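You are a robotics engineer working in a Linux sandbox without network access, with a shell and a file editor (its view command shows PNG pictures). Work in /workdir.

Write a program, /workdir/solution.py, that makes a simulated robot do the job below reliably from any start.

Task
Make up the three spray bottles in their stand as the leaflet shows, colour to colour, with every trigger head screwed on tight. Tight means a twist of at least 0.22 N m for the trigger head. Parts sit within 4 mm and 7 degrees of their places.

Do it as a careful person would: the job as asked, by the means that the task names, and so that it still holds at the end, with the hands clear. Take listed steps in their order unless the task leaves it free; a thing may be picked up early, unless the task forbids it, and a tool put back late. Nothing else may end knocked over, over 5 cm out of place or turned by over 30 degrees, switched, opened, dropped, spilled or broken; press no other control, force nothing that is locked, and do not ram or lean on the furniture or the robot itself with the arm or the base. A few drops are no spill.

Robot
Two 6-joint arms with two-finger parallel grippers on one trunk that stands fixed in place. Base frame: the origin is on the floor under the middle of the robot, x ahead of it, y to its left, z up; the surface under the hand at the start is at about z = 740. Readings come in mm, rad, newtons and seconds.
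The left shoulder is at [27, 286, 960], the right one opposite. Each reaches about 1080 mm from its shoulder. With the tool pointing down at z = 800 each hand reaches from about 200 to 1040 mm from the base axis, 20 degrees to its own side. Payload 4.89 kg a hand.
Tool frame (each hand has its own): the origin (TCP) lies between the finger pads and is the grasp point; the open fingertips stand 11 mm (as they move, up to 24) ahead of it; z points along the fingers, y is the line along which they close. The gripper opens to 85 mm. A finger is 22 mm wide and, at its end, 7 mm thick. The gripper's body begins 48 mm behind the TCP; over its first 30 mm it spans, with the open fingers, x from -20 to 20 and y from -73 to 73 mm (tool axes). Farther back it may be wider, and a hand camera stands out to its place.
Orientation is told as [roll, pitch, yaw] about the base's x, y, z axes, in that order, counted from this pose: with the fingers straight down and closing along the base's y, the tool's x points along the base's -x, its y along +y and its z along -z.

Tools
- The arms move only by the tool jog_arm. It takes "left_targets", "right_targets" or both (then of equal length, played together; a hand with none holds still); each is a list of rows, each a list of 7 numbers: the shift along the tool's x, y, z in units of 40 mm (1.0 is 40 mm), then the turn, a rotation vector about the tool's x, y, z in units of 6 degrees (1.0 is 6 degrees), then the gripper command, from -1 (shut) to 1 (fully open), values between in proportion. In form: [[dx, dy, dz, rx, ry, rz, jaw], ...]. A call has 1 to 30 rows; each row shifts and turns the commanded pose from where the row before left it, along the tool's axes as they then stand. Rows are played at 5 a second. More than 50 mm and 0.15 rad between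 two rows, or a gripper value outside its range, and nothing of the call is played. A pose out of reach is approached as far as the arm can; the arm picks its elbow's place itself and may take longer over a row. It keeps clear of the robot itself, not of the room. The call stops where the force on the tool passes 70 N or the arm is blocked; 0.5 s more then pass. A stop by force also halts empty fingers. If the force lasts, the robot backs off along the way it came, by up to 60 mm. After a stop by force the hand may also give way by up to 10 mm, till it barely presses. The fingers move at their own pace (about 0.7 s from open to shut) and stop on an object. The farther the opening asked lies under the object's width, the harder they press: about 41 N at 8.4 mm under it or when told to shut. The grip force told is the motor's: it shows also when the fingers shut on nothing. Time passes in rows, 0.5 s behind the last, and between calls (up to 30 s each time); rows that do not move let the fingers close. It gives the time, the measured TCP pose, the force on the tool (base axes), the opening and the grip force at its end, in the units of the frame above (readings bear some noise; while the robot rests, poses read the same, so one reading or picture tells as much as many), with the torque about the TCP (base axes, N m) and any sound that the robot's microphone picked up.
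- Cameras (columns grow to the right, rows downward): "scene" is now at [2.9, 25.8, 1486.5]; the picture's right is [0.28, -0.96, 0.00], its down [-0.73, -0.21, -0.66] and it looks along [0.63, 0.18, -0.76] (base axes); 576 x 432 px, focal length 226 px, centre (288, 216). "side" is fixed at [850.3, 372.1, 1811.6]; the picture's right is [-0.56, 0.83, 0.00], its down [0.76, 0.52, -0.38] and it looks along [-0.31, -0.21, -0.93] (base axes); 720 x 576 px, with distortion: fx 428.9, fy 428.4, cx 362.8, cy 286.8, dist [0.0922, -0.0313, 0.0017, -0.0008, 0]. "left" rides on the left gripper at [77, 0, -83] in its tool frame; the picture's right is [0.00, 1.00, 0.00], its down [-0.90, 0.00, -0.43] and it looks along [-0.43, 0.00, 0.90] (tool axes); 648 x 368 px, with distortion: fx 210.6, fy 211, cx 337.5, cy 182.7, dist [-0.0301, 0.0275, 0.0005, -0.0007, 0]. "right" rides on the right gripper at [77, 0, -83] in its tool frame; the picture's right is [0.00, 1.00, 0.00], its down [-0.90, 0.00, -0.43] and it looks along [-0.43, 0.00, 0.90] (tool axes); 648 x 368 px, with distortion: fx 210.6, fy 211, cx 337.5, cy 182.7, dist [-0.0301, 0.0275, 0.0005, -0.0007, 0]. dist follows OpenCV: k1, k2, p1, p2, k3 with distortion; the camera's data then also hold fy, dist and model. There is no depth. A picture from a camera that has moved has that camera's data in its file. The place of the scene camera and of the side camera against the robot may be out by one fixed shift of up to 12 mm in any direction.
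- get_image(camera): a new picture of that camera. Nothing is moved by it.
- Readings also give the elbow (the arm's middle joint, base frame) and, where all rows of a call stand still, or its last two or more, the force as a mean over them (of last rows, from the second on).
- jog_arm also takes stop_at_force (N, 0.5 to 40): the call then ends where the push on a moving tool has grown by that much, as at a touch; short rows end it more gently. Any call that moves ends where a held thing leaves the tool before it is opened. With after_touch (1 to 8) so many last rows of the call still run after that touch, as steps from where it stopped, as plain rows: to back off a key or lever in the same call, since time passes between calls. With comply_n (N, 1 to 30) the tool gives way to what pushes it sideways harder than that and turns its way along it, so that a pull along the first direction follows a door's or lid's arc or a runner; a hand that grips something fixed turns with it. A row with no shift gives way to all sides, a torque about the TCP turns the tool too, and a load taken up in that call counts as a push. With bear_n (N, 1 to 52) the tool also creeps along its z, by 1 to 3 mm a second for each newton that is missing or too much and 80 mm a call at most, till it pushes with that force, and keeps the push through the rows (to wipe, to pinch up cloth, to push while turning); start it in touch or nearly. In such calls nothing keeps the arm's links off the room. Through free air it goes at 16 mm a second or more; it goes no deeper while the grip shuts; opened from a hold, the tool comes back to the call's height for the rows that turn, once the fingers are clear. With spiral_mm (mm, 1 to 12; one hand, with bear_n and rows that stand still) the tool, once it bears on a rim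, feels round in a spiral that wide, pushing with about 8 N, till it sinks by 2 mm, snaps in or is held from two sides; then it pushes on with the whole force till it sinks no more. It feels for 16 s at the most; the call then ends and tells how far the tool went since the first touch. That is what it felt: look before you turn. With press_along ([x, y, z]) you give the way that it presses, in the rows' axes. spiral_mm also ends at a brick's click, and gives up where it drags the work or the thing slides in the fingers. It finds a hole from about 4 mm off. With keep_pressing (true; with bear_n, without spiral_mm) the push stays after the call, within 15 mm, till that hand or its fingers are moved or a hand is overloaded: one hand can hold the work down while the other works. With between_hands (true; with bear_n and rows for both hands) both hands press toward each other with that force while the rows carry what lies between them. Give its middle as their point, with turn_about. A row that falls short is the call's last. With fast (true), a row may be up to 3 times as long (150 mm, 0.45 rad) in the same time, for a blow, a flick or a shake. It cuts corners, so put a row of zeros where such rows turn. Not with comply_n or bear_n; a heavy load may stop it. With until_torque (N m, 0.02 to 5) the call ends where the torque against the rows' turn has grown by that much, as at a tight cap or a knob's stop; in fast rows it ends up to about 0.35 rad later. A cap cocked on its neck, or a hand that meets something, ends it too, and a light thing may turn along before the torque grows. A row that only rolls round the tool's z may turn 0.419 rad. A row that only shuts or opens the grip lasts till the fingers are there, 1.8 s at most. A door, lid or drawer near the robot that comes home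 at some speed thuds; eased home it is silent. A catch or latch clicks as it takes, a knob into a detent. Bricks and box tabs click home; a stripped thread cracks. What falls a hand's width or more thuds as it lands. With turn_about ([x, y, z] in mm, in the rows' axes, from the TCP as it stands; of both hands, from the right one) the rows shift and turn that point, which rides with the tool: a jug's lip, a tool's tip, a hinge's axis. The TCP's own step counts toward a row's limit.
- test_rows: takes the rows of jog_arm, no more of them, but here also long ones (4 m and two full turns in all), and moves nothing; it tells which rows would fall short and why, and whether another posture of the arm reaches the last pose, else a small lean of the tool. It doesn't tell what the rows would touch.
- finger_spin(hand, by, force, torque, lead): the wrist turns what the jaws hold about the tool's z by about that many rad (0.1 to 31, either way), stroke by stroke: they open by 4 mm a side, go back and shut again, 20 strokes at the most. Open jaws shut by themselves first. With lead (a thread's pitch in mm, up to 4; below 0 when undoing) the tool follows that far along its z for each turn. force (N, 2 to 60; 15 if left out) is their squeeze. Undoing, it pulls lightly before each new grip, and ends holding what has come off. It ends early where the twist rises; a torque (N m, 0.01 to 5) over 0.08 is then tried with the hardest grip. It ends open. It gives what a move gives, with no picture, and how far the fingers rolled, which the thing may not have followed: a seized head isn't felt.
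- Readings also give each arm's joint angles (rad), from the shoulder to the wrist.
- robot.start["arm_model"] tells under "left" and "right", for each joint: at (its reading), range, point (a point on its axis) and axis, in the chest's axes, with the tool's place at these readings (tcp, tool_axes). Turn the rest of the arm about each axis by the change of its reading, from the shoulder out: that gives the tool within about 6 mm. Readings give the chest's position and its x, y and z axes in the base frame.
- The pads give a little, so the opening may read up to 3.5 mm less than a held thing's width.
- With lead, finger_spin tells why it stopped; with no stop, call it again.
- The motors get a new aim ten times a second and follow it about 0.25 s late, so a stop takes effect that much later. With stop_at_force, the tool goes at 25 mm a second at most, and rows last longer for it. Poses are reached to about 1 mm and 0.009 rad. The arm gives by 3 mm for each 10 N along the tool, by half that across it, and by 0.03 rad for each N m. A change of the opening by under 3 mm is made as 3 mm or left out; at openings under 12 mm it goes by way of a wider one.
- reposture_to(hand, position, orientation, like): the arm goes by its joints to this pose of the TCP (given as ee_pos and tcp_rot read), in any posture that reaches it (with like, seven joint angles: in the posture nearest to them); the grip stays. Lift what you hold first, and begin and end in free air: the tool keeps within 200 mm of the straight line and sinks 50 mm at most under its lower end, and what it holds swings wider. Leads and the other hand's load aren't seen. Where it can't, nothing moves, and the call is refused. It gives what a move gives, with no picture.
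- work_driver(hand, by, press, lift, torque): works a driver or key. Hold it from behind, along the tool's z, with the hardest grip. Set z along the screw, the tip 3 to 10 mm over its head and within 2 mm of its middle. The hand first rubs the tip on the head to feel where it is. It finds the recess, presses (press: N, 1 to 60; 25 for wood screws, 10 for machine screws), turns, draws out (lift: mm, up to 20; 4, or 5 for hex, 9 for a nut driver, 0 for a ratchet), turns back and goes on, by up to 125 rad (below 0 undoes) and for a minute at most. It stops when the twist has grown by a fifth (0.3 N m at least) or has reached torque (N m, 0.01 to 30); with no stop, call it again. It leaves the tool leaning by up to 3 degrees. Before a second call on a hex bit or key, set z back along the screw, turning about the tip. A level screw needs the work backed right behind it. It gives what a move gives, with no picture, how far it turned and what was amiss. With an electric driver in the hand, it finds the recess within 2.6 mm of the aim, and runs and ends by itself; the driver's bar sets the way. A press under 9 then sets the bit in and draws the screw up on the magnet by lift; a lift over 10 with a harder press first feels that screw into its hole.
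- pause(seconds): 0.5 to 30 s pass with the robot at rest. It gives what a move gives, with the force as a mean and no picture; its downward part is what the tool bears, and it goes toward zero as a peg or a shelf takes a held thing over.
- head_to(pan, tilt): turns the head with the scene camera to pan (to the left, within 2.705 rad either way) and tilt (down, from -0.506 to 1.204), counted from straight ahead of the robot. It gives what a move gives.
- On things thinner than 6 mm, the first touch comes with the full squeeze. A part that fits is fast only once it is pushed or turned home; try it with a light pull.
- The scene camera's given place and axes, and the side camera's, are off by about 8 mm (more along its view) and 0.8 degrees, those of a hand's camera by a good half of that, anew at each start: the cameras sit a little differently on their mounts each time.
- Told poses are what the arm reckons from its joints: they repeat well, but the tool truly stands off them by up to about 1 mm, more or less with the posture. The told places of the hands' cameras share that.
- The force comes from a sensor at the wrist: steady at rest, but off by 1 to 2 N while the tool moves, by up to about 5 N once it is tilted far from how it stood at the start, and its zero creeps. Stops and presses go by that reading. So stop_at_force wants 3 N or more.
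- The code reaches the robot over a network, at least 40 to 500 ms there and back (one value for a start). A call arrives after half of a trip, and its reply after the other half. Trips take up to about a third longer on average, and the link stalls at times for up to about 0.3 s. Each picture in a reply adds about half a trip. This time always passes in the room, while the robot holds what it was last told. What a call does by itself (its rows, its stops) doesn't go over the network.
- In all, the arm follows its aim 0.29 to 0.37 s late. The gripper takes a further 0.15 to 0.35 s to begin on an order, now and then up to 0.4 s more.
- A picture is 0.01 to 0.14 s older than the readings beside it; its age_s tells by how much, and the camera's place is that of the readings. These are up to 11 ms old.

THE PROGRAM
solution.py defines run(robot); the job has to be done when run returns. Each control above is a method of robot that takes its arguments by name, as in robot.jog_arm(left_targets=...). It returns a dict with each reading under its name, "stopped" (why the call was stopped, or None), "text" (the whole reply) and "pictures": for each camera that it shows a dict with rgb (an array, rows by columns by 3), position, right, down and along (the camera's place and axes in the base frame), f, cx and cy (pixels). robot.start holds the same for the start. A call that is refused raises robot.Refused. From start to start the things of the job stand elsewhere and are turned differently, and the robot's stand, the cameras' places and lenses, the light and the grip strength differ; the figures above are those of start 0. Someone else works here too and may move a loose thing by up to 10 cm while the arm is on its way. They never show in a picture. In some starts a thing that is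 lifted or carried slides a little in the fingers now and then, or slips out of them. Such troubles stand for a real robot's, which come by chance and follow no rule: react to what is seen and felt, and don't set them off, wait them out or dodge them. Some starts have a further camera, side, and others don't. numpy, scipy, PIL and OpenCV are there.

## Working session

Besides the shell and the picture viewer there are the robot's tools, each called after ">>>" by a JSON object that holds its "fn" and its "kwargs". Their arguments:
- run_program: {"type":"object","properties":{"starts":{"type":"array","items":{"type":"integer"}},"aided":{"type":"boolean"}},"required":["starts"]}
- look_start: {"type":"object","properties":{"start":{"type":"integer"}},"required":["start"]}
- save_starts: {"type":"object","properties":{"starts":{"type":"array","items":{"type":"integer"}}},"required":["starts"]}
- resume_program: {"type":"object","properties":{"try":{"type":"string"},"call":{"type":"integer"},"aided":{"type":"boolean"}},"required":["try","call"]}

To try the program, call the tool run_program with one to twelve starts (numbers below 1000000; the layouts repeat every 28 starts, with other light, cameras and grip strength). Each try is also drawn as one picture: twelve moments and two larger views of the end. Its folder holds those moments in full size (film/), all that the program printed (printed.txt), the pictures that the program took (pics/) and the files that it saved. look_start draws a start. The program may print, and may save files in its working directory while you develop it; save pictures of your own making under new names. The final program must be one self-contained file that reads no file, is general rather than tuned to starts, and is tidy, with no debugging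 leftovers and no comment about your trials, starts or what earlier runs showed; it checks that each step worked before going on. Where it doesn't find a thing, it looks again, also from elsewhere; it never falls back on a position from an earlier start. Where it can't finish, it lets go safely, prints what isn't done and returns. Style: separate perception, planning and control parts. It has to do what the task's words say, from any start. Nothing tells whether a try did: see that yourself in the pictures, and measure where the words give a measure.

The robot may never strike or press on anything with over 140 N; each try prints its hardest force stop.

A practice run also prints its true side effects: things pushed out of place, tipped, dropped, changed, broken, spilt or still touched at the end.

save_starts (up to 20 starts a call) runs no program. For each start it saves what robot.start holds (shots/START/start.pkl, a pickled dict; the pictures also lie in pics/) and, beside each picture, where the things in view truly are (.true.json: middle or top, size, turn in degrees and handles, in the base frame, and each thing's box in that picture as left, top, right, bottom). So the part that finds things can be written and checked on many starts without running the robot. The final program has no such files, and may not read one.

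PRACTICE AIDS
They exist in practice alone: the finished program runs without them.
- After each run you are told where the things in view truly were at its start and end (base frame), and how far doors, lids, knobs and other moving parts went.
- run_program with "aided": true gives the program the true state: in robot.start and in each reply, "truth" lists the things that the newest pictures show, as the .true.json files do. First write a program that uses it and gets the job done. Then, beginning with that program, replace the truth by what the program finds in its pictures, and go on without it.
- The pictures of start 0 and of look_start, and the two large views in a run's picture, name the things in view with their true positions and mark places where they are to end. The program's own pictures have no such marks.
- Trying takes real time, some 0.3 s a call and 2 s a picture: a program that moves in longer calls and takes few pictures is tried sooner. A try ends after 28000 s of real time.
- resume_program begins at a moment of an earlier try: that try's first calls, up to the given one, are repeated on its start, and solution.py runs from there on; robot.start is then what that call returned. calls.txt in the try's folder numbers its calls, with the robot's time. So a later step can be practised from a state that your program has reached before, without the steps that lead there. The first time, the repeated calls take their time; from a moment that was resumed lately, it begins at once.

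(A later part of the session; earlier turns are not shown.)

```bash
cd /workdir/dev && wc -l p*.py && cat build.sh && cat p1_common.py p2_shapes.py
```

```text
   88 p1_common.py
  130 p2_shapes.py
  573 p3_perception.py
  392 p4_planning.py
   93 p5_control.py
  391 p6_job.py
   37 pl.py
 1704 total
#!/bin/sh
# ./build.sh -> clean solution ; ./build.sh dev -> with recording wrapper
cd /workdir/dev; cat p[0-9]_*.py > ../solution.py; [ "$1" = dev ] && cat wrap.py >> ../solution.py
python -m py_compile ../solution.py && wc -l ../solution.py; rm -rf ../__pycache__
"""Makes up three spray bottles in their stand: bottles, collars, dip tubes, trigger heads.

Parts of this file: geometry and part shapes, perception, planning, control, the job.
Lengths are in mm; a pose is a 4 x 4 matrix in the robot's base frame.
"""
import contextlib
import dataclasses
import functools
import itertools

import cv2
import numpy as np
from scipy import ndimage
from scipy.optimize import least_squares, linear_sum_assignment
from scipy.spatial import ConvexHull, cKDTree
from scipy.spatial.transform import Rotation

# ======================================================================================
# Geometry
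# ======================================================================================

TABLE = 740.0
TABLE_EDGE = 185.0
UP = np.array([0.0, 0.0, 1.0])
DEG = np.pi / 180


def shift(x=0.0, y=0.0, z=0.0):
    pose = np.eye(4)
    pose[:3, 3] = x, y, z
    return pose


def turn(x=0.0, y=0.0, z=0.0):
    """The pose that turns by this rotation vector, in degrees."""
    pose = np.eye(4)
    pose[:3, :3] = cv2.Rodrigues(np.array([x, y, z], float) * DEG)[0]
    return pose


def inverse(pose):
    return np.linalg.inv(pose)


def apply(pose, points):
    return np.asarray(points, float) @ pose[:3, :3].T + pose[:3, 3]


def unit(vectors):
    return vectors / np.maximum(np.linalg.norm(vectors, axis=-1, keepdims=True), 1e-12)


def wrap(degrees, period=360.0):
    return (degrees + period / 2) % period - period / 2


def yaw_of(pose):
    return np.arctan2(pose[1, 0] - pose[0, 1], pose[0, 0] + pose[1, 1]) / DEG


def tilt_of(pose):
    return np.arccos(np.clip(pose[2, 2], -1, 1)) / DEG


def rotation_between(a, b):
    """The rotation vector from pose a to pose b, in degrees about the axes of a."""
    return Rotation.from_matrix(a[:3, :3].T @ b[:3, :3]).as_rotvec() / DEG


def gap(a, b):
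    """How far apart two poses are, in mm and in degrees."""
    return np.linalg.norm(a[:3, 3] - b[:3, 3]), np.linalg.norm(rotation_between(a, b))


def blend(a, b, share):
    place = a[:3, 3] + share * (b[:3, 3] - a[:3, 3])
    return shift(*(place - a[:3, 3])) @ a @ turn(*(share * rotation_between(a, b)))


def tool_pose(place, yaw=0.0, pitch=0.0, roll=0.0):
    """A pose of the tool; with no angles the fingers point straight down."""
    return shift(*place) @ turn(z=yaw) @ turn(y=pitch) @ turn(x=roll) @ turn(y=180)


def fingertip(opening):
    """How far the fingertips stand ahead of the TCP: they swing on links as they close."""
    return np.sqrt(57.15 ** 2 - (opening / 2 - 5.5) ** 2) - 32.6



# ======================================================================================
# Shapes of the parts and of the gripper, as sets of convex pieces
# ======================================================================================

COLOURS = ("red", "blue", "green")


def outline(half_x, half_y, corner, z):
    """Points round a rectangle with round corners."""
    angles = (np.arange(32) + 0.5) * np.pi / 16
    flat = np.c_[np.cos(angles), np.sin(angles)]
    return np.c_[np.sign(flat) * [half_x - corner, half_y - corner] + corner * flat, np.full(32, z)]


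def lathe(*sections):
    """A round piece from (radius, height) pairs."""
    return np.vstack([outline(radius, radius, radius, z) for radius, z in sections])


def block(xs, ys, zs):
    return np.array(list(itertools.product(xs, ys, zs)), float)


def slab(half_width, *profile):
    """A flat piece from the (y, z) points of its side."""
    return np.array([(x, y, z) for x in (-half_width, half_width) for y, z in profile], float)


class Shape:
    """A rigid thing: convex pieces, each with a colour. Its front looks along its -y.

    A piece without a colour isn't looked for; a "hidden" one only covers what lies behind it.
    """

    def __init__(self, *pieces):
        self.colours = np.array([colour for colour, _ in pieces])
        self.pieces = [points for _, points in pieces]
        self.vertices = np.vstack(self.pieces)
        self.starts = np.cumsum([0] + [len(points) for points in self.pieces])
        self.middles = np.array([points.mean(0) for points in self.pieces])
        self.middle = (self.vertices.min(0) + self.vertices.max(0)) / 2
        self.radius = np.linalg.norm(self.vertices - self.middle, axis=1).max()

    def planes(self):
        return [np.unique(ConvexHull(points).equations.round(5), axis=0) for points in self.pieces]

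    def distances(self, points):
        """How far each point lies outside each piece; below zero inside."""
        return np.stack([(points @ planes[:, :3].T + planes[:, 3]).max(1) for planes in self.planes], 1)

    def lattice(self, step, border=0.0):
        low, high = self.vertices.min(0) - border, self.vertices.max(0) + border
        axes = [np.linspace(a, b, int((b - a) / step) + 2) for a, b in zip(low, high)]
        return np.stack(np.meshgrid(*axes), -1).reshape(-1, 3)

    @functools.cache
    def skin(self, step):
        """Points on the surface, about a step apart."""
        found = []
        for points in self.pieces:
            for a, b, c in points[ConvexHull(points).simplices]:
                count = int(max(np.linalg.norm([a - b, b - c, c - a], axis=1)) / step * 2) + 1
                u, v = np.triu_indices(count + 1)
                found.append(a + np.outer(u, b - a) / count + np.outer(count - v, c - a) / count)
        found = thinned(np.vstack(found), step)
        return found[self.distances(found).min(1) > -0.5]


def thinned(points, step):
    """One of the points from each cube of this size."""
    return points[np.unique(np.round(points[:, :3] / step), axis=0, return_index=True)[1]]


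def bottle_shape(colour):
    body = [outline(28.6, 16.5, 12.5, 0), outline(32.4, 20.9, 12.8, 3.2), outline(32.4, 20.9, 12.8, 93.6),
            outline(28.8, 17.8, 12.2, 108), outline(24.2, 17, 15.3, 118), lathe((16, 128))]
    return Shape((colour, np.vstack(body)), (colour, lathe((16, 128), (13.4, 138))),
                 (colour, lathe((17.4, 138.3), (17.4, 141.3))), (colour, lathe((13.4, 141.3), (13.4, 172))))


def head_shape(colour):
    core = slab(12.3, (-48.7, 66.7), (18.4, 66.7), (32.8, 48.9), (27.9, 40.1), (-16.9, 40.1), (-48.7, 47.4))
    faces = slab(13.8, (-47.2, 65.2), (17.7, 65.2), (31, 48.8), (27, 41.6), (-16.7, 41.6), (-47.2, 48.6))
    trigger = slab(6, (-42, 46), (-32, 43.5), (-38.7, 25.8), (-55.3, 6.6), (-57.5, 8), (-49.7, 27))
    return Shape((colour, np.vstack([core, faces])), ("white", lathe((17.5, 0), (17.5, 22), (11, 29))),
                 ("white", lathe((11, 29), (11, 40))), ("white", block((-7, 7), (-63.6, -48.7), (49.4, 64.7))),
                 ("white", trigger))


def collar_shape():
    rims = lathe((22, -5.8), (20.5, 5.8), (16, -5.8), (14.5, 5.8))[::2].reshape(4, 16, 3)
    return Shape(*[("yellow", np.vstack(rims[:, [i - 1, i]])) for i in range(16)])


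def stand_shape():
    long, short = (slab(length, (inner, 13), (inner + 4.4, 13), (inner + 4.4, 45.4), (inner, 42.5))
                   for length, inner in ((38.2, 23.3), (27.5, 34.0)))
    walls = [apply(shift(x) @ turn(z=yaw), wall) for x in POCKETS
             for wall, yaw in ((long, 0), (short, 90), (long, 180), (short, 270))]
    return Shape(("", block((-165, 165), (-45, 45), (0, 13))), *[("black", wall) for wall in walls])


POCKETS = (-115.0, 0.0, 115.0)
SEAT_HEIGHTS = {"bottle": 13.0, "collar": 146.0, "tube": 13.3, "head": 159.7}
THREAD_PITCH = 3.0
STAND = stand_shape()
COLLAR = collar_shape()
BOTTLES = {colour: bottle_shape(colour) for colour in COLOURS}
HEADS = {colour: head_shape(colour) for colour in COLOURS}
TUBE = Shape(("white", lathe((2.8, 0), (2.8, 143))), ("white", lathe((2.8, 143), (9.5, 151), (9.5, 159.5))),
             ("white", lathe((13, 159.5), (13, 161.3))), ("white", lathe((4.8, 161.3), (4.8, 174))))
TUBE_TOP = Shape(*[("white", piece) for piece in TUBE.pieces[2:]])
COLLAR_ON_NECK = Shape(*zip(COLLAR.colours, COLLAR.pieces), ("hidden", lathe((13.4, -5), (13.4, 26))))


@functools.cache
def gripper_shape(opening):
    """The fingers, their links and the palm, in the tool's frame."""
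    half, tip = opening / 2, fingertip(opening)
    pad = block((-11, 11), (half, half + 7), (tip - 37, tip))
    back = slab(7.5, (half + 7, tip - 2), (half + 13, tip - 6), (half + 14, tip - 45), (half + 2, tip - 45))
    knuckle = slab(13, (half + 1, tip - 38), (half + 15, tip - 36), (half + 31, tip - 46), (half + 31, tip - 54),
                   (half + 1, tip - 50))
    inner = slab(19.5, (half + 1, tip - 42), (half + 10, tip - 38), (half + 14, tip - 48), (19, -88), (7, -82))
    outer = slab(13, (half + 31, tip - 46), (half + 20, tip - 46), (30, -92), (72, -84))
    sides = [piece * (1, side, 1) for piece in (pad, back, knuckle, inner, outer) for side in (1, -1)]
    return Shape(*[("black", piece) for piece in sides + [block((-26, 26), (-30, 30), (-95, -72))]])
```

```bash
cd /workdir/dev; ls /workdir /workdir/dev
```

```text
/workdir:
dev
pics
runs
shots
solution.py
start0

/workdir/dev:
base.py
build.sh
cal.py
dr.py
e0.txt
e1.txt
ed.py
ev.py
exp.py
kin.py
lay.py
lay.txt
lib.py
m.png
m1.png
mbsc.png
mht.png
mont.py
o0.txt
o1.txt
p1_common.py
p2_shapes.py
p3_perception.py
p4_planning.py
p5_control.py
p6_job.py
pl.py
rect.py
rp.py
rs.py
sf.py
shp.py
slides.py
sm.py
st.py
t.py
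t1.py
tk.py
wrap.py
```

```bash
cd /workdir/dev && sed -n 1,330p p3_perception.py
```

```text
# ======================================================================================
# Perception
# ======================================================================================

class Camera:
    """A hand camera: its lens, its colour balance, and how it really sits on its mount."""

    def __init__(self, picture):
        self.size = picture["rgb"].shape[1::-1]
        self.lens = np.array([[picture["f"], 0, picture["cx"] - 0.5], [0, picture["fy"], picture["cy"] - 0.5], [0, 0, 1]])
        self.maps = cv2.initUndistortRectifyMap(self.lens, np.array(picture["dist"], float), None, self.lens,
                                                self.size, cv2.CV_32FC1)
        self.field = cv2.remap(np.ones(self.size[::-1], np.float32), *self.maps, cv2.INTER_LINEAR) > 0.99
        self.mount = None
        self.correction = np.eye(4)
        self.gain = np.ones(3, np.float32)

    def rays(self, pixels):
        return np.c_[pixels, np.ones(len(pixels))] @ np.linalg.inv(self.lens).T

    def calibrate(self, views):
        """Finds the mount's error from features that the views share, and balances the colours."""
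        sift, matcher = cv2.SIFT_create(1200, contrastThreshold=0.02), cv2.BFMatcher()
        features = []
        for view in views:
            points, marks = sift.detectAndCompute(view.grey, view.clear.astype(np.uint8))
            features.append((unit(self.rays(np.array([point.pt for point in points]) - 0.25)), marks))
        pairs = [(i, j, *features[i][0][best.queryIdx], *features[j][0][best.trainIdx])
                 for i, j in itertools.combinations(range(len(views)), 2) if gap(views[i].told, views[j].told)[0] > 60
                 for best, second in matcher.knnMatch(features[i][1], features[j][1], k=2)
                 if best.distance < 0.75 * second.distance]
        pairs, told = np.array(pairs), np.array([view.told for view in views])

        def misses(error, pairs):
            poses = told @ shift(*error[:3]) @ turn(*error[3:] / 20)
            first, second = poses[pairs[:, 0].astype(int)], poses[pairs[:, 1].astype(int)]
            a = np.einsum("nij,nj->ni", first[:, :3, :3], pairs[:, 2:5])
            b = np.einsum("nij,nj->ni", second[:, :3, :3], pairs[:, 5:])
            line = unit(second[:, :3, 3] - first[:, :3, 3])
            across_a, across_b = np.cross(line, a), np.cross(line, b)
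            return self.lens[0, 0] * (across_a * b).sum(1) / np.sqrt((across_a ** 2 + across_b ** 2).sum(1))

        error = np.zeros(6)
        for gate, scale in (8, 1.5), (2, 0.4), (1, 0.25):
            kept = pairs[np.abs(misses(error, pairs)) < gate]
            error = least_squares(lambda e: np.r_[misses(e, kept), 0.02 * e], error, loss="cauchy", f_scale=scale).x
        self.correction = shift(*error[:3]) @ turn(*error[3:] / 20)
        self.mount = np.mean([inverse(view.tool) @ view.told for view in views], axis=0)

        pixels = np.vstack([view.raw[view.clear][::17] for view in views]).astype(np.float32) + 1
        level = pixels.mean(1)
        pale = pixels[(np.ptp(pixels, axis=1) < 0.22 * level) & (level > np.median(level)) & (pixels.max(1) < 245)]
        tint = np.median(pale / pale.mean(1, keepdims=True), axis=0)
        self.gain = 1 / (tint * np.percentile(level, 90))


class View:
    """A picture without distortion, with the pose of its camera and of the tool."""

    def __init__(self, camera, picture, tool, opening):
        self.camera, self.tool = camera, tool
        self.raw = cv2.remap(picture["rgb"], *camera.maps, cv2.INTER_CUBIC)
        self.grey = cv2.cvtColor(self.raw, cv2.COLOR_RGB2GRAY)
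        axes = np.column_stack([picture["right"], picture["down"], picture["along"]])
        self.told = shift(*picture["position"])
        self.told[:3, :3] = Rotation.from_matrix(axes).as_matrix()
        self.opening = round(opening)
        self.settle()

    def settle(self):
        """Takes over the camera's calibration."""
        if self.camera.mount is not None:
            self.tool = self.told @ inverse(self.camera.mount)
        self.pose = self.told @ self.camera.correction
        self.eye = self.pose[:3, 3]
        self.matrix = self.camera.lens @ inverse(self.pose)[:3]
        self.rgb = self.raw.astype(np.float32) * self.camera.gain
        self.maps = {}
        border = 12 if self.camera.mount is None else 2
        self.clear = self.camera.field & ~self.cover(gripper_shape(self.opening), self.tool, border)
        self.framed = np.pad(self.clear, 1)

    def hide(self, shape, pose):
        """Leaves out what a held thing covers."""
        self.clear = self.clear & ~self.cover(shape, pose, 3)
        self.framed, self.maps = np.pad(self.clear, 1), {}

    def project(self, points):
        """Pixels of points, and their depths."""
        image = points @ self.matrix[:, :3].T + self.matrix[:, 3]
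        return image[..., :2] / np.maximum(image[..., 2:], 1.0), image[..., 2]

    def cover(self, shape, pose, border):
        """The pixels that a thing covers."""
        mask = np.zeros(self.grey.shape, np.uint8)
        pixels = np.clip(self.project(apply(pose, shape.vertices))[0], -3000, 3000)
        for piece in np.split(np.round(pixels).astype(np.int32), shape.starts[1:-1]):
            cv2.fillConvexPoly(mask, cv2.convexHull(piece), 1)
        return cv2.dilate(mask, cv2.getStructuringElement(cv2.MORPH_ELLIPSE, (2 * border + 1,) * 2)) > 0

    def shows(self, pixels):
        """Whether these pixels lie in the picture and clear of the gripper."""
        columns, rows = np.moveaxis(np.round(np.clip(pixels, -1, self.camera.size)).astype(int), -1, 0)
        return self.framed[rows + 1, columns + 1]

    def likeness(self, colour):
        """How much each pixel is of this colour, from 0 to 1."""
        if colour == "edge":
            smooth = np.log(cv2.GaussianBlur(self.rgb, (0, 0), 0.8) + 0.05)
            steep = np.hypot(cv2.Sobel(smooth, -1, 1, 0), cv2.Sobel(smooth, -1, 0, 1)).max(2) > 0.3
            return cv2.dilate(steep.astype(np.float32), np.ones((3, 3)))
        if colour not in self.maps:
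            red, green, blue = np.moveaxis(np.log(cv2.GaussianBlur(self.rgb, (0, 0), 0.6) + 0.05), -1, 0)
            top, bottom = np.maximum.reduce([red, green, blue]), np.minimum.reduce([red, green, blue])
            measure, low, high = {
                "red": (red - np.maximum(green, blue) - np.abs(green - blue), 0.15, 0.55),
                "green": (green - (red + blue) / 2 - np.maximum(np.abs(red - blue) - 0.5, 0), 0.21, 0.43),
                "blue": (np.minimum(blue - (red + green) / 2, 2.5 * (blue - green)), 0.3, 0.65),
                "yellow": (np.minimum(np.minimum(red, green) - blue, 1.6 - 2 * np.abs(red - green - 0.15)), 0.4, 0.9),
                "white": (bottom - np.maximum(top - bottom - 0.1, 0), -1.1, 0.3),
                "black": (-top, 0.7, 1.5)}[colour]
            self.maps[colour] = np.clip((measure - low) / (high - low), 0, 1).astype(np.float32)
        return self.maps[colour]

    def flattened(self, colour, plane, size):
        """A colour's weighted likeness, and the weight, laid on a plane: 4 x 3, from cells to space."""
        if (colour, "weighted") not in self.maps:
            rays = self.camera.rays(np.indices(self.camera.size).reshape(2, -1).T) @ self.pose[:3, :3].T
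            weight = np.clip(-unit(rays)[:, 2], 0, 1).reshape(self.camera.size).T ** 2 * self.clear
            self.maps[colour, "weighted"] = np.dstack([self.likeness(colour) * weight, weight]).astype(np.float32)
        return cv2.warpPerspective(self.maps[colour, "weighted"], self.matrix @ plane, size,
                                   flags=cv2.INTER_LINEAR | cv2.WARP_INVERSE_MAP)


def sample(image, pixels):
    """The image at these places between its pixels; they come as rows by columns by 2."""
    return cv2.remap(image, pixels.astype(np.float32), None, cv2.INTER_LINEAR, borderMode=cv2.BORDER_REPLICATE)


def contour(shape, pose, view, spacing=2.0):
    """The borders of a thing's colours in a view: points in space, pixels, outward normals, colours."""
    corners = apply(pose, shape.vertices)
    pixels, depths = view.project(corners)
    low, high = pixels.min(0) - 2, pixels.max(0) + 2
    if depths.min() < 15 or (high < 0).any() or (low > view.camera.size).any():
        return None
    zoom = min(4.0, 400 / (high - low).max())
    canvas = np.zeros(((high - low) * zoom + 2).astype(int)[::-1], np.uint8)
    codes = np.unique(shape.colours, return_inverse=True)[1] + 1
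    sides = []
    for piece in np.argsort(-np.linalg.norm(apply(pose, shape.middles) - view.eye, axis=1)):
        if shape.colours[piece]:
            first, last = shape.starts[piece:piece + 2]
            hull = cv2.convexHull(pixels[first:last].astype(np.float32), returnPoints=False)[:, 0] + first
            cv2.fillConvexPoly(canvas, ((pixels[hull] - low) * zoom * 16).astype(np.int32), int(codes[piece]), shift=4)
            sides.append(np.stack([hull, np.roll(hull, -1), np.full(len(hull), piece)], 1))
    start, end, pieces = np.vstack(sides).T
    runs = pixels[end] - pixels[start]
    lengths = np.cumsum(np.linalg.norm(runs, axis=1))
    stations = np.interp(np.arange(0.5, lengths[-1], spacing), np.r_[0, lengths], np.arange(len(lengths) + 1))
    side, share = stations.astype(int), stations[:, None] % 1
    points = corners[start[side]] * (1 - share) + corners[end[side]] * share
    spots, normals = view.project(points)[0], unit(runs[side, ::-1] * (1, -1))

    def painted(offset):
        columns, rows = np.round((spots + offset * normals - low) * zoom).astype(int).T
        return canvas[rows, columns] == codes[pieces[side]]

    colours = shape.colours[pieces[side]]
    seen = painted(-0.8) & ~painted(0.8) & ~painted(1.6) & view.shows(spots) & (colours != "hidden")
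    return (points[seen], spots[seen], normals[seen], colours[seen]) if seen.sum() > 7 else None


def find_edges(view, spots, normals, colours, reach):
    """For each contour point, how far along its normal the fitting edge lies, and how well it fits."""
    steps = np.arange(-2 * reach - 4, 2 * reach + 5) / 2
    lines = spots[:, None] + steps[None, :, None] * normals[:, None]
    rgb = sample(view.rgb, lines)
    change = np.linalg.norm(rgb[:, 5:-1] - rgb[:, 1:-5], axis=2)
    before, peak, after = change[:, :-2], change[:, 1:-1], change[:, 2:]
    match = np.zeros_like(peak)
    for colour in set(colours):
        likeness = sample(view.likeness(colour), lines[colours == colour])
        inner, outer = np.maximum(likeness[:, :-8], likeness[:, 2:-6]), likeness[:, 8:]
        if colour == "white":
            match[colours == colour] = np.clip(4 * inner - 1, 0, 1) * np.where(inner > outer, 0.7, 0.45)
        else:
            match[colours == colour] = np.clip(2 * (inner - outer), 0, 1)
    quality = match * np.clip(peak / 0.15, 0, 1) * (peak >= before) * (peak > after)
    best = (quality * np.exp(-0.5 * (steps[4:-4] / reach) ** 2) * peak ** 0.25).argmax(1)
    rows = np.arange(len(best))
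    before, peak, after = before[rows, best], peak[rows, best], after[rows, best]
    offsets = steps[4:-4][best] + 0.25 * np.clip((after - before) / np.maximum(2 * peak - before - after, 1e-6), -1, 1)
    return offsets, quality[rows, best] * view.shows(spots + offsets[:, None] * normals)


FREE = (30, 30, 30, 20, 20, 20)


def fit(shape, guess, views, play=FREE, reaches=(6, 4, 3, 2, 2, 2), axes=np.eye(3), pivot=None):
    """Moves a shape till its contours lie on the edges in the views. Gives the pose and how well it fits.

    The play tells how far it may shift along the axes (mm) and turn about them (degrees).
    """
    pose, moved = guess, np.zeros(6)
    centre = apply(guess, shape.middle) if pivot is None else np.array(pivot, float)
    stiffness = 1 / np.array(play, float) ** 2
    for reach in reaches:
        normal, pull, marks = np.diag(stiffness), -stiffness * moved, []
        for view in views:
            seen = contour(shape, pose, view, spacing=max(2.0, reach * 0.7))
            if seen is None:
                continue
            points, spots, normals, colours = seen
            offsets, quality = find_edges(view, spots, normals, colours, reach)
            slopes = normals @ view.matrix[:2, :3] - np.outer((normals * spots).sum(1), view.matrix[2, :3])
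            slopes /= view.project(points)[1][:, None]
            rates = np.c_[slopes @ axes, np.cross(points - centre, slopes) @ axes * DEG]
            weights = quality / (1 + (offsets / (reach * 0.45)) ** 2) * min(1.0, 50 / len(spots)) * 4 / reach ** 2
            normal, pull = normal + (rates.T * weights) @ rates, pull + (rates.T * weights) @ offsets
            marks.append((np.mean(quality * np.exp(-0.5 * (offsets / 0.8) ** 2)), len(spots)))
        if not marks:
            return guess, 0.0
        step = np.linalg.solve(normal, pull) * (1.3 if reach > 2 else 1.0)
        pose = shift(*(centre + axes @ step[:3])) @ turn(*(axes @ step[3:])) @ shift(*-centre) @ pose
        centre, moved = centre + axes @ step[:3], moved + step
    marks, counts = np.array(marks).T
    return pose, np.average(marks, weights=counts * (marks + 0.2))


def nearest_views(views, point, count):
    """The views that show this point best."""
    def remoteness(view):
        pixel, depth = view.project(np.asarray(point))
        return np.linalg.norm(view.eye - point) ** 2 / max(depth, 1) + 1e4 * (depth < 20 or not view.shows(pixel))
    return sorted(views, key=remoteness)[:count]


class Volume:
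    """A lattice over a part of the table: for each point, how much the views show one colour there."""

    STEP, LAYER = 3.0, 6.0

    def __init__(self, views, low, high):
        self.views, self.low = views, np.array(low, float)
        self.size = tuple(((np.array(high) - low) / self.STEP).astype(int))
        self.layers = {}

    def layer(self, colour, level):
        if (colour, level) not in self.layers:
            plane = np.array([[self.STEP, 0, self.low[0]], [0, self.STEP, self.low[1]],
                              [0, 0, TABLE + level * self.LAYER], [0, 0, 1]])
            total = np.zeros(self.size[::-1] + (2,), np.float32)
            for view in self.views:
                total += view.flattened(colour, plane, self.size)
            self.layers[colour, level] = total[..., 0] / (total[..., 1] + 0.05)
        return self.layers[colour, level]

    def mean(self, colour, points):
        """The mean over a set of points, for each place on the table that the set can be shifted to."""
        total = np.zeros(self.size[::-1], np.float32)
        for x, y, level in np.round((points - TABLE * UP) / (self.STEP, self.STEP, self.LAYER)).astype(int):
            (width, height), layer = self.size, self.layer(colour, level)
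            total[max(-y, 0):height - max(y, 0), max(-x, 0):width - max(x, 0)] += \
                layer[max(y, 0):height - max(-y, 0), max(x, 0):width - max(-x, 0)]
        return total / len(points)

    def search(self, part, count=6):
        """Poses of a part, the likeliest first: its colour shows within it, and not round it."""
        inside, around = part.template()
        found = []
        for rest in part.rests():
            shell = apply(rest, around)
            scores = self.mean(part.colour, apply(rest, inside)) - self.mean(part.colour, shell[shell[:, 2] > TABLE - 3])
            rows, columns = np.nonzero((scores == cv2.dilate(scores, np.ones((11, 11)))) & (scores > 0.4 * scores.max()))
            for index in np.argsort(-scores[rows, columns])[:count]:
                place = self.low + self.STEP * np.array([columns[index], rows[index]])
                found.append((scores[rows[index], columns[index]], shift(*place) @ rest))
        return [pose for _, pose in sorted(found, key=lambda entry: -entry[0])]


def resting(shape, tilt, yaws, height=4.0):
    """Poses of a thing that rests over the origin with this tilt, at each of the yaws."""
    middle = apply(tilt, shape.middle)
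    rest = shift(-middle[0], -middle[1], TABLE + height - apply(tilt, shape.vertices)[:, 2].min()) @ tilt
    return [turn(z=yaw) @ rest for yaw in yaws]


def stereo(first, second):
    """Points on the edges that two neighbouring views share, and for each the vector by which it may be off."""
    lens, size = first.camera.lens, first.camera.size
    span = np.linalg.norm(second.eye - first.eye)
    across = (second.eye - first.eye) / span
    down = unit(np.cross(first.pose[:3, 2], across))
    axes = np.column_stack([across, down, np.cross(across, down)])
    corners = first.camera.rays(block((0, size[0]), (0, size[1]), (0,))[:, :2]) @ first.pose[:3, :3].T @ axes
    corners = np.clip(corners[:, :2] / np.maximum(corners[:, 2:], 0.1), -1.5, 1.5) * lens[0, 0]
    low, high = corners.min(0) - (100, 0), corners.max(0)
    flat = np.array([[lens[0, 0], 0, -low[0]], [0, lens[0, 0], -low[1]], [0, 0, 1]])
    left, right = (cv2.warpPerspective(
        np.dstack([cv2.GaussianBlur(view.rgb, (0, 0), 0.7) * 160, view.clear]).astype(np.float32),
        lens @ view.pose[:3, :3].T @ axes @ np.linalg.inv(flat), tuple((high - low).astype(int)),
        flags=cv2.INTER_LINEAR | cv2.WARP_INVERSE_MAP) for view in (first, second))
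    matcher = cv2.StereoSGBM_create(4, 96, 5, P1=600, P2=3000, disp12MaxDiff=1, preFilterCap=31, uniquenessRatio=12,
                                    speckleWindowSize=40, speckleRange=1)
    offsets = matcher.compute(*(np.clip(image[..., :3], 0, 255).astype(np.uint8) for image in (left, right))) / 16
    slopes = cv2.Sobel(left[..., :3], -1, 1, 0) / 8
    steepness = np.abs(slopes).max(2)
    strongest = cv2.dilate(np.maximum(steepness, np.abs(cv2.Sobel(left[..., :3], -1, 0, 1)).max(2) / 8), np.ones((15, 15)))
    ridge = (steepness >= cv2.dilate(steepness, np.ones((1, 3)))) & (steepness > np.maximum(3, 0.33 * strongest))
    rows, columns = np.nonzero(ridge & (offsets > 6))
    patches = np.c_[columns, rows][:, None] + block(range(-2, 3), range(-1, 2), (0,))[:, :2]
    patches, offsets = patches[:30000], offsets[rows, columns][:30000]
    seen, slopes = sample(left, patches), sample(slopes, patches)
    energy = (slopes ** 2).sum((1, 2))
    for _ in range(3):
        other = sample(right, patches - offsets[:, None, None] * (1, 0))
        differences = (other - seen)[..., :3]
        differences -= differences.mean(1, keepdims=True)
        offsets = offsets + np.clip((differences * slopes).sum((1, 2)) / energy * 1.3, -0.5, 0.5)
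    doubt = np.sqrt((differences ** 2).sum((1, 2)) / energy)
    good = (doubt < 0.5) & (np.minimum(seen, other)[..., 3].min(1) > 0.99)
    depths = lens[0, 0] * span / offsets[good]
    rays = np.c_[patches[good].mean(1), np.ones(good.sum())] @ np.linalg.inv(flat).T @ axes.T
    return first.eye + rays * depths[:, None], rays * (depths / offsets[good] * (0.15 + doubt[good]))[:, None]


def relief(triplets):
```

```bash
cd /workdir/dev && sed -n 331,600p p3_perception.py
```

```text
    """Points on what stands on the table, each seen by two pairs of views or more, with their error vectors."""
    clouds = []
    for first, second in (pair for triplet in triplets for pair in itertools.combinations(triplet, 2)):
        points, errors = stereo(first, second)
        doubts, heights = np.linalg.norm(errors, axis=1), points[:, 2] - TABLE
        kept = (heights > 2 + 1.3 * doubts) & (heights < 300) & (doubts < 16) & (points[:, 0] > TABLE_EDGE)
        clouds.append(np.c_[points, errors][kept])
    found = np.vstack(clouds)
    support = sum(cKDTree(cloud[:, :3]).query(found[:, :3], k=[2], distance_upper_bound=5)[0][:, 0] < 5 for cloud in clouds)
    return thinned(found[support > 1], 2.5)


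def read_marks(pose, views):
    """The stand's pose with the marked side as its front, the colours from left to right, and how sure that is."""
    readings = []
    for front in (pose, pose @ turn(z=180)):
        scores = np.zeros((3, 3))
        for pocket, x in enumerate(POCKETS):
            mark = apply(front, block(x + np.arange(-18, 19, 6), (-28,), (23, 26, 29)))
            wall = apply(front, block((x - 33, x + 33), (-28,), (23, 29)))
            total, weights = np.zeros(3), 1e-6
            for view in views:
                spots, beside = view.project(mark)[0], view.project(wall)[0]
                sight = view.eye - mark.mean(0)
                height = -unit(sight) @ front[:3, 1] * 20 * view.camera.lens[0, 0] / np.linalg.norm(sight)
                if height > 2 and view.shows(np.vstack([spots, beside])).all():
                    weight = (height / 5) ** 2 * sample(view.likeness("black"), beside[None]).mean() ** 2
                    levels = np.log(np.median(sample(view.rgb, spots[None])[0], axis=0)[[0, 2, 1]] + 0.02)
                    total += weight * np.clip((1.5 * (levels - levels.mean()) - 0.35) / 0.2, -1, 1)
                    weights += weight
            scores[pocket] = total / max(weights, 1.0)
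        for order in itertools.permutations(range(3)):
            as_in_leaflet = 1.5 * (order == (0, 1, 2))
            readings.append((scores[range(3), order].sum() + as_in_leaflet, front, [COLOURS[i] for i in order]))
    readings.sort(key=lambda reading: -reading[0])
    return readings[0][1], readings[0][2], readings[0][0] - readings[1][0]


class Part:
    """One of the things of the job. Its pose is None while it isn't known."""

    def __init__(self, kind, colour, shape):
        self.kind, self.colour, self.shape = kind, colour, shape
        self.name = f"{colour} {kind}" if colour in COLOURS else kind
        self.pose = None
        self.seat = None
        self.troubles = 0

    @property
    def middle(self):
        return apply(self.pose, self.shape.middle)

    def rests(self):
        """The ways in which it can stand or lie."""
        yaws = np.arange(0, 360, 15)
        ways = {"stand": [(turn(), np.arange(0, 180, 5))],
                "bottle": [(turn(), yaws[:12]), (turn(x=90), yaws), (turn(y=90), yaws)],
                "collar": [(turn(), [0]), (turn(x=90), yaws[:12:2])],
                "tube": [(turn(x=86.4), np.arange(0, 360, 4))],
                "head": [(turn(y=tilt), yaws) for tilt in (0, 94, -94, 180)]}[self.kind]
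        return [pose for tilt, angles in ways for pose in resting(self.shape, tilt, angles, 4 * (self.kind != "stand"))]

    def template(self):
        """Points within its coloured pieces, and points just round them."""
        lattice = np.random.default_rng(0).permutation(self.shape.lattice(self.shape.radius / 40 + 0.6, border=10))
        distances = self.shape.distances(lattice)[:, self.shape.colours == self.colour].min(1)
        labelled = (self.kind == "bottle") & (np.abs(lattice[:, 2] - 63) < 30)
        return lattice[(distances < -0.5) & ~labelled][:90], lattice[np.abs(distances - 7) < 2][:150]


class Scene:
    """What the robot knows of the table: the parts, points on everything else, and bare spots."""

    AREA = (150, -560), (1000, 950)
    GOOD = {"stand": 0.5, "bottle": 0.42, "collar": 0.52, "tube": 0.28, "head": 0.4}
    FAIR = {"stand": 0.3, "bottle": 0.25, "collar": 0.25, "tube": 0.15, "head": 0.22}

    def __init__(self):
        self.stand = Part("stand", "black", STAND)
        self.bottles = {colour: Part("bottle", colour, BOTTLES[colour]) for colour in COLOURS}
        self.heads = {colour: Part("head", colour, HEADS[colour]) for colour in COLOURS}
        self.collars = [Part("collar", "yellow", COLLAR) for _ in COLOURS]
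        self.tubes = [Part("tube", "white", TUBE) for _ in COLOURS]
        self.parts = [self.stand, *self.bottles.values(), *self.heads.values(), *self.collars, *self.tubes]
        self.clutter = np.zeros((0, 6))
        self.spots = np.zeros((0, 3))

    def take_in(self, triplets, parts, area=AREA):
        """Notes what stands on the table, and looks there for these parts."""
        views = [triplet[0] for triplet in triplets] if len(triplets) > 1 else triplets[0]
        self.clutter = np.vstack([self.clutter, relief(triplets)])
        self.sift_clutter()
        volume = Volume(views, *area)
        for part in parts:
            if self.search(part, views, volume):
                self.sift_clutter()

    def apart(self, points, border):
        """Which of these points lie farther than the border from every part."""
        free = np.ones(len(points), bool)
        for part in self.parts:
            if part.pose is not None:
                near = np.flatnonzero(np.linalg.norm(points - part.middle, axis=1) < part.shape.radius + border)
                free[near] &= part.shape.distances(apply(inverse(part.pose), points[near])).min(1) > border
        return free

    def sift_clutter(self):
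        """Drops the points that, within their errors, lie on a part, and the lone ones."""
        for share in (0, 1, -1, 2, -2, 3, -3, 4, -4):
            self.clutter = self.clutter[self.apart(self.clutter[:, :3] + share * self.clutter[:, 3:], 5)]
        points = self.clutter[:, :3]
        self.clutter = self.clutter[cKDTree(points).query_ball_point(points, 10, return_length=True) > 3]

    def find_spots(self, views):
        """Places between the parts where the table shows no edge: x, y and the bare radius."""
        low, size = np.array(self.AREA[0]), tuple(np.subtract(self.AREA[1], self.AREA[0]) // 3)
        plane = np.array([[3, 0, low[0]], [0, 3, low[1]], [0, 0, TABLE + 3], [0, 0, 1]])
        total = sum(view.flattened("edge", plane, size) for view in views)
        bare = ndimage.distance_transform_edt(total[..., 0] < 0.55 * total[..., 1]) * 3
        known = np.vstack([part.middle[:2] for part in self.parts if part.pose is not None])
        sides = ConvexHull(np.vstack([known, known.mean(0) + block((-20, 20), (-20, 20), (0,))[:, :2]])).equations
        rows, columns = np.nonzero(bare[::7, ::7] > 20)
        spots = np.c_[low + 21 * np.c_[columns, rows], bare[7 * rows, 7 * columns]]
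        self.spots = spots[(spots[:, :2] @ sides[:, :2].T + sides[:, 2]).max(1) < spots[:, 2]]

    def flanges(self):
        """Poses of upright tubes under small, lone clusters of points at about a tube's height."""
        tops = self.clutter[np.abs(self.clutter[:, 2] - TABLE - 168) < 18, :3]
        tall = cKDTree(self.clutter[self.clutter[:, 2] > TABLE + 110, :2])
        for _ in range(8):
            if len(tops):
                inner, outer = (tall.query_ball_point(tops[:, :2], radius, return_length=True) for radius in (19, 50))
                cluster = np.linalg.norm(tops[:, :2] - tops[np.argmax(4 * inner - 3 * outer), :2], axis=1) < 30
                yield shift(*np.median(tops[cluster], axis=0) - 160 * UP)
                tops = tops[~cluster]

    def search(self, part, views, volume):
        """Looks for a part anywhere in a volume. Tells whether it is found."""
        return (part.kind == "tube" and self.choose(part, views, self.flanges())) or self.choose(part, views, volume.search(part))

    def choose(self, part, views, guesses):
        """Takes the guess that fits best, if it fits well, doesn't float and no other part is there."""
        def underside(pose):
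            return apply(pose, part.shape.vertices)[:, 2].min()

        places, best = [], (None, self.GOOD[part.kind])
        for guess in guesses:
            middle = apply(guess, part.shape.middle)
            tries = sum(np.linalg.norm(middle - place) < part.shape.radius / 2 + 15 for place in places)
            if tries < (2 if part.kind in ("stand", "collar") else 6) and len(places) < 42 and self.vacant(part, guess):
                places.append(middle)
                pose, mark = self.match(part, guess, nearest_views(views, middle, 7))
                if mark > best[1] and TABLE - 10 < underside(pose) < underside(guess) + 25 and self.vacant(part, pose):
                    best = pose, mark
        if best[0] is not None:
            self.set_pose(part, shift(z=max(TABLE - underside(best[0]), 0)) @ best[0])
        return best[0] is not None

    def vacant(self, part, pose):
        """Whether no other part of its colour is where this one would be."""
        middle = apply(pose, part.shape.middle)[None]
        return all(other.shape.distances(apply(inverse(other.pose), middle)).min() > 17 for other in self.parts
                   if other is not part and other.pose is not None and other.colour == part.colour and not part.seat)

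    def set_pose(self, part, pose):
        """Notes where a part is; what sits on it has gone along."""
        if part.pose is not None:
            for other in self.parts:
                if other.seat is part:
                    self.set_pose(other, pose @ inverse(part.pose) @ other.pose)
        part.pose = pose

    def match(self, part, guess, views):
        if part.kind == "stand":
            return fit(self.with_load(part), guess, views, (30, 30, 1, 0.1, 0.1, 10))
        if part.kind == "tube" and tilt_of(guess) < 10:
            return fit(part.shape, guess, views, (10, 10, 3, 0.4, 0.4, 1), pivot=apply(guess, (0, 0, 160)))
        return fit(part.shape, guess, views)

    def look_closely(self, part, triplet):
        """Refines a part's pose, or finds it nearby, and notes what lies round it. Tells whether it is found."""
        middle = part.middle[:2]
        low = (np.linalg.norm(self.clutter[:, :2] - middle, axis=1) < part.shape.radius + 25) & (self.clutter[:, 2] < TABLE + 25)
        fresh = relief([triplet])
        self.clutter = np.vstack([self.clutter[~low], fresh[np.linalg.norm(fresh[:, :2] - middle, axis=1) < 200]])
        found = self.choose(part, triplet, [part.pose]) or self.search(part, triplet, Volume(triplet, middle - 220, middle + 220))
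        self.sift_clutter()
        return found

    def still_there(self, part, view, earlier):
        """Whether a new view shows a part where the earlier ones did; if so, its pose is refined."""
        pose, mark = fit(part.shape, part.pose, [view], (1.5, 1.5, 0.7, 0.5, 0.5, 2), (8, 6, 4, 3, 2, 2))
        if mark < self.FAIR[part.kind] or np.linalg.norm(apply(pose, part.shape.middle) - part.middle) > 3:
            return False
        return self.choose(part, [*earlier, view], [part.pose]) or True

    def with_load(self, part):
        """The shape of a part with what shows of the parts that sit on it."""
        pieces = list(zip(part.shape.colours, part.shape.pieces))
        for other in self.parts:
            if other.seat is part:
                load = TUBE_TOP if other.kind == "tube" else self.with_load(other)
                pieces += zip(load.colours, [apply(inverse(part.pose) @ other.pose, piece) for piece in load.pieces])
        return Shape(*pieces)

    def sight_seat(self, seat, views):
        """Refines the pose of the stand, or of a bottle in it. Tells whether it is where it was."""
        if seat is self.stand:
            pose, mark = fit(STAND, seat.pose, views, (3, 3, 0.5, 0.1, 0.1, 1.5))
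        else:
            neck = apply(seat.pose, (0, 0, 150))
            pose, mark = fit(self.with_load(seat), seat.pose, views, (3, 3, 0.7, 0.15, 0.15, 4), pivot=neck)
        if mark > 0.3:
            self.set_pose(seat, pose)
        return mark > 0.3

    def sits(self, part, target, views):
        """Whether the views show a part on its seat, in the target's pose."""
        shape = {"collar": COLLAR_ON_NECK, "tube": TUBE_TOP}.get(part.kind, part.shape)
        pose, mark = fit(shape, target, views, (1.5, 1.5, 1, 0.5, 0.5, 3))
        return mark > self.FAIR[part.kind] and np.linalg.norm(apply(pose - target, shape.middle)) < 3.5


def held_pose(part, grasp, view, squash):
    """The tool's pose in the frame of the part that it holds, as a view shows it; None if it shows none.

    The squash is the share of its width that the fingers leave to the part.
    """
    pinch = apply(view.tool, (0, 0, 16))
    pressed = view.tool @ np.diag([1, squash, 1, 1]) @ inverse(view.tool)

    def trial(slide, play):
        guess = view.tool @ slide @ inverse(grasp)
        pose, mark = fit(part.shape, pressed @ guess, [view], play, (8, 6, 4, 3, 2, 2, 2), view.tool[:3, :3], pinch)
        return pose @ inverse(pressed @ guess) @ guess, mark

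    pose, mark = trial(np.eye(4), (0.5, 0.5, 0.5, 0.3, 0.5, 0.7))
    slides = [shift(x, 0, 16 + z) @ turn(y=angle) @ shift(z=-16)
              for x, z in ((0, 0), (0, 6), (-6, 0), (6, 0)) for angle in (0, -10, 10)]
    slid = max((trial(slide, (3, 0.3, 3, 0.3, 5, 1)) for slide in slides), key=lambda result: result[1])
    if slid[1] > mark + 0.08:
        pose, mark = slid
    return inverse(pose) @ view.tool if mark > Scene.FAIR[part.kind] else None
```

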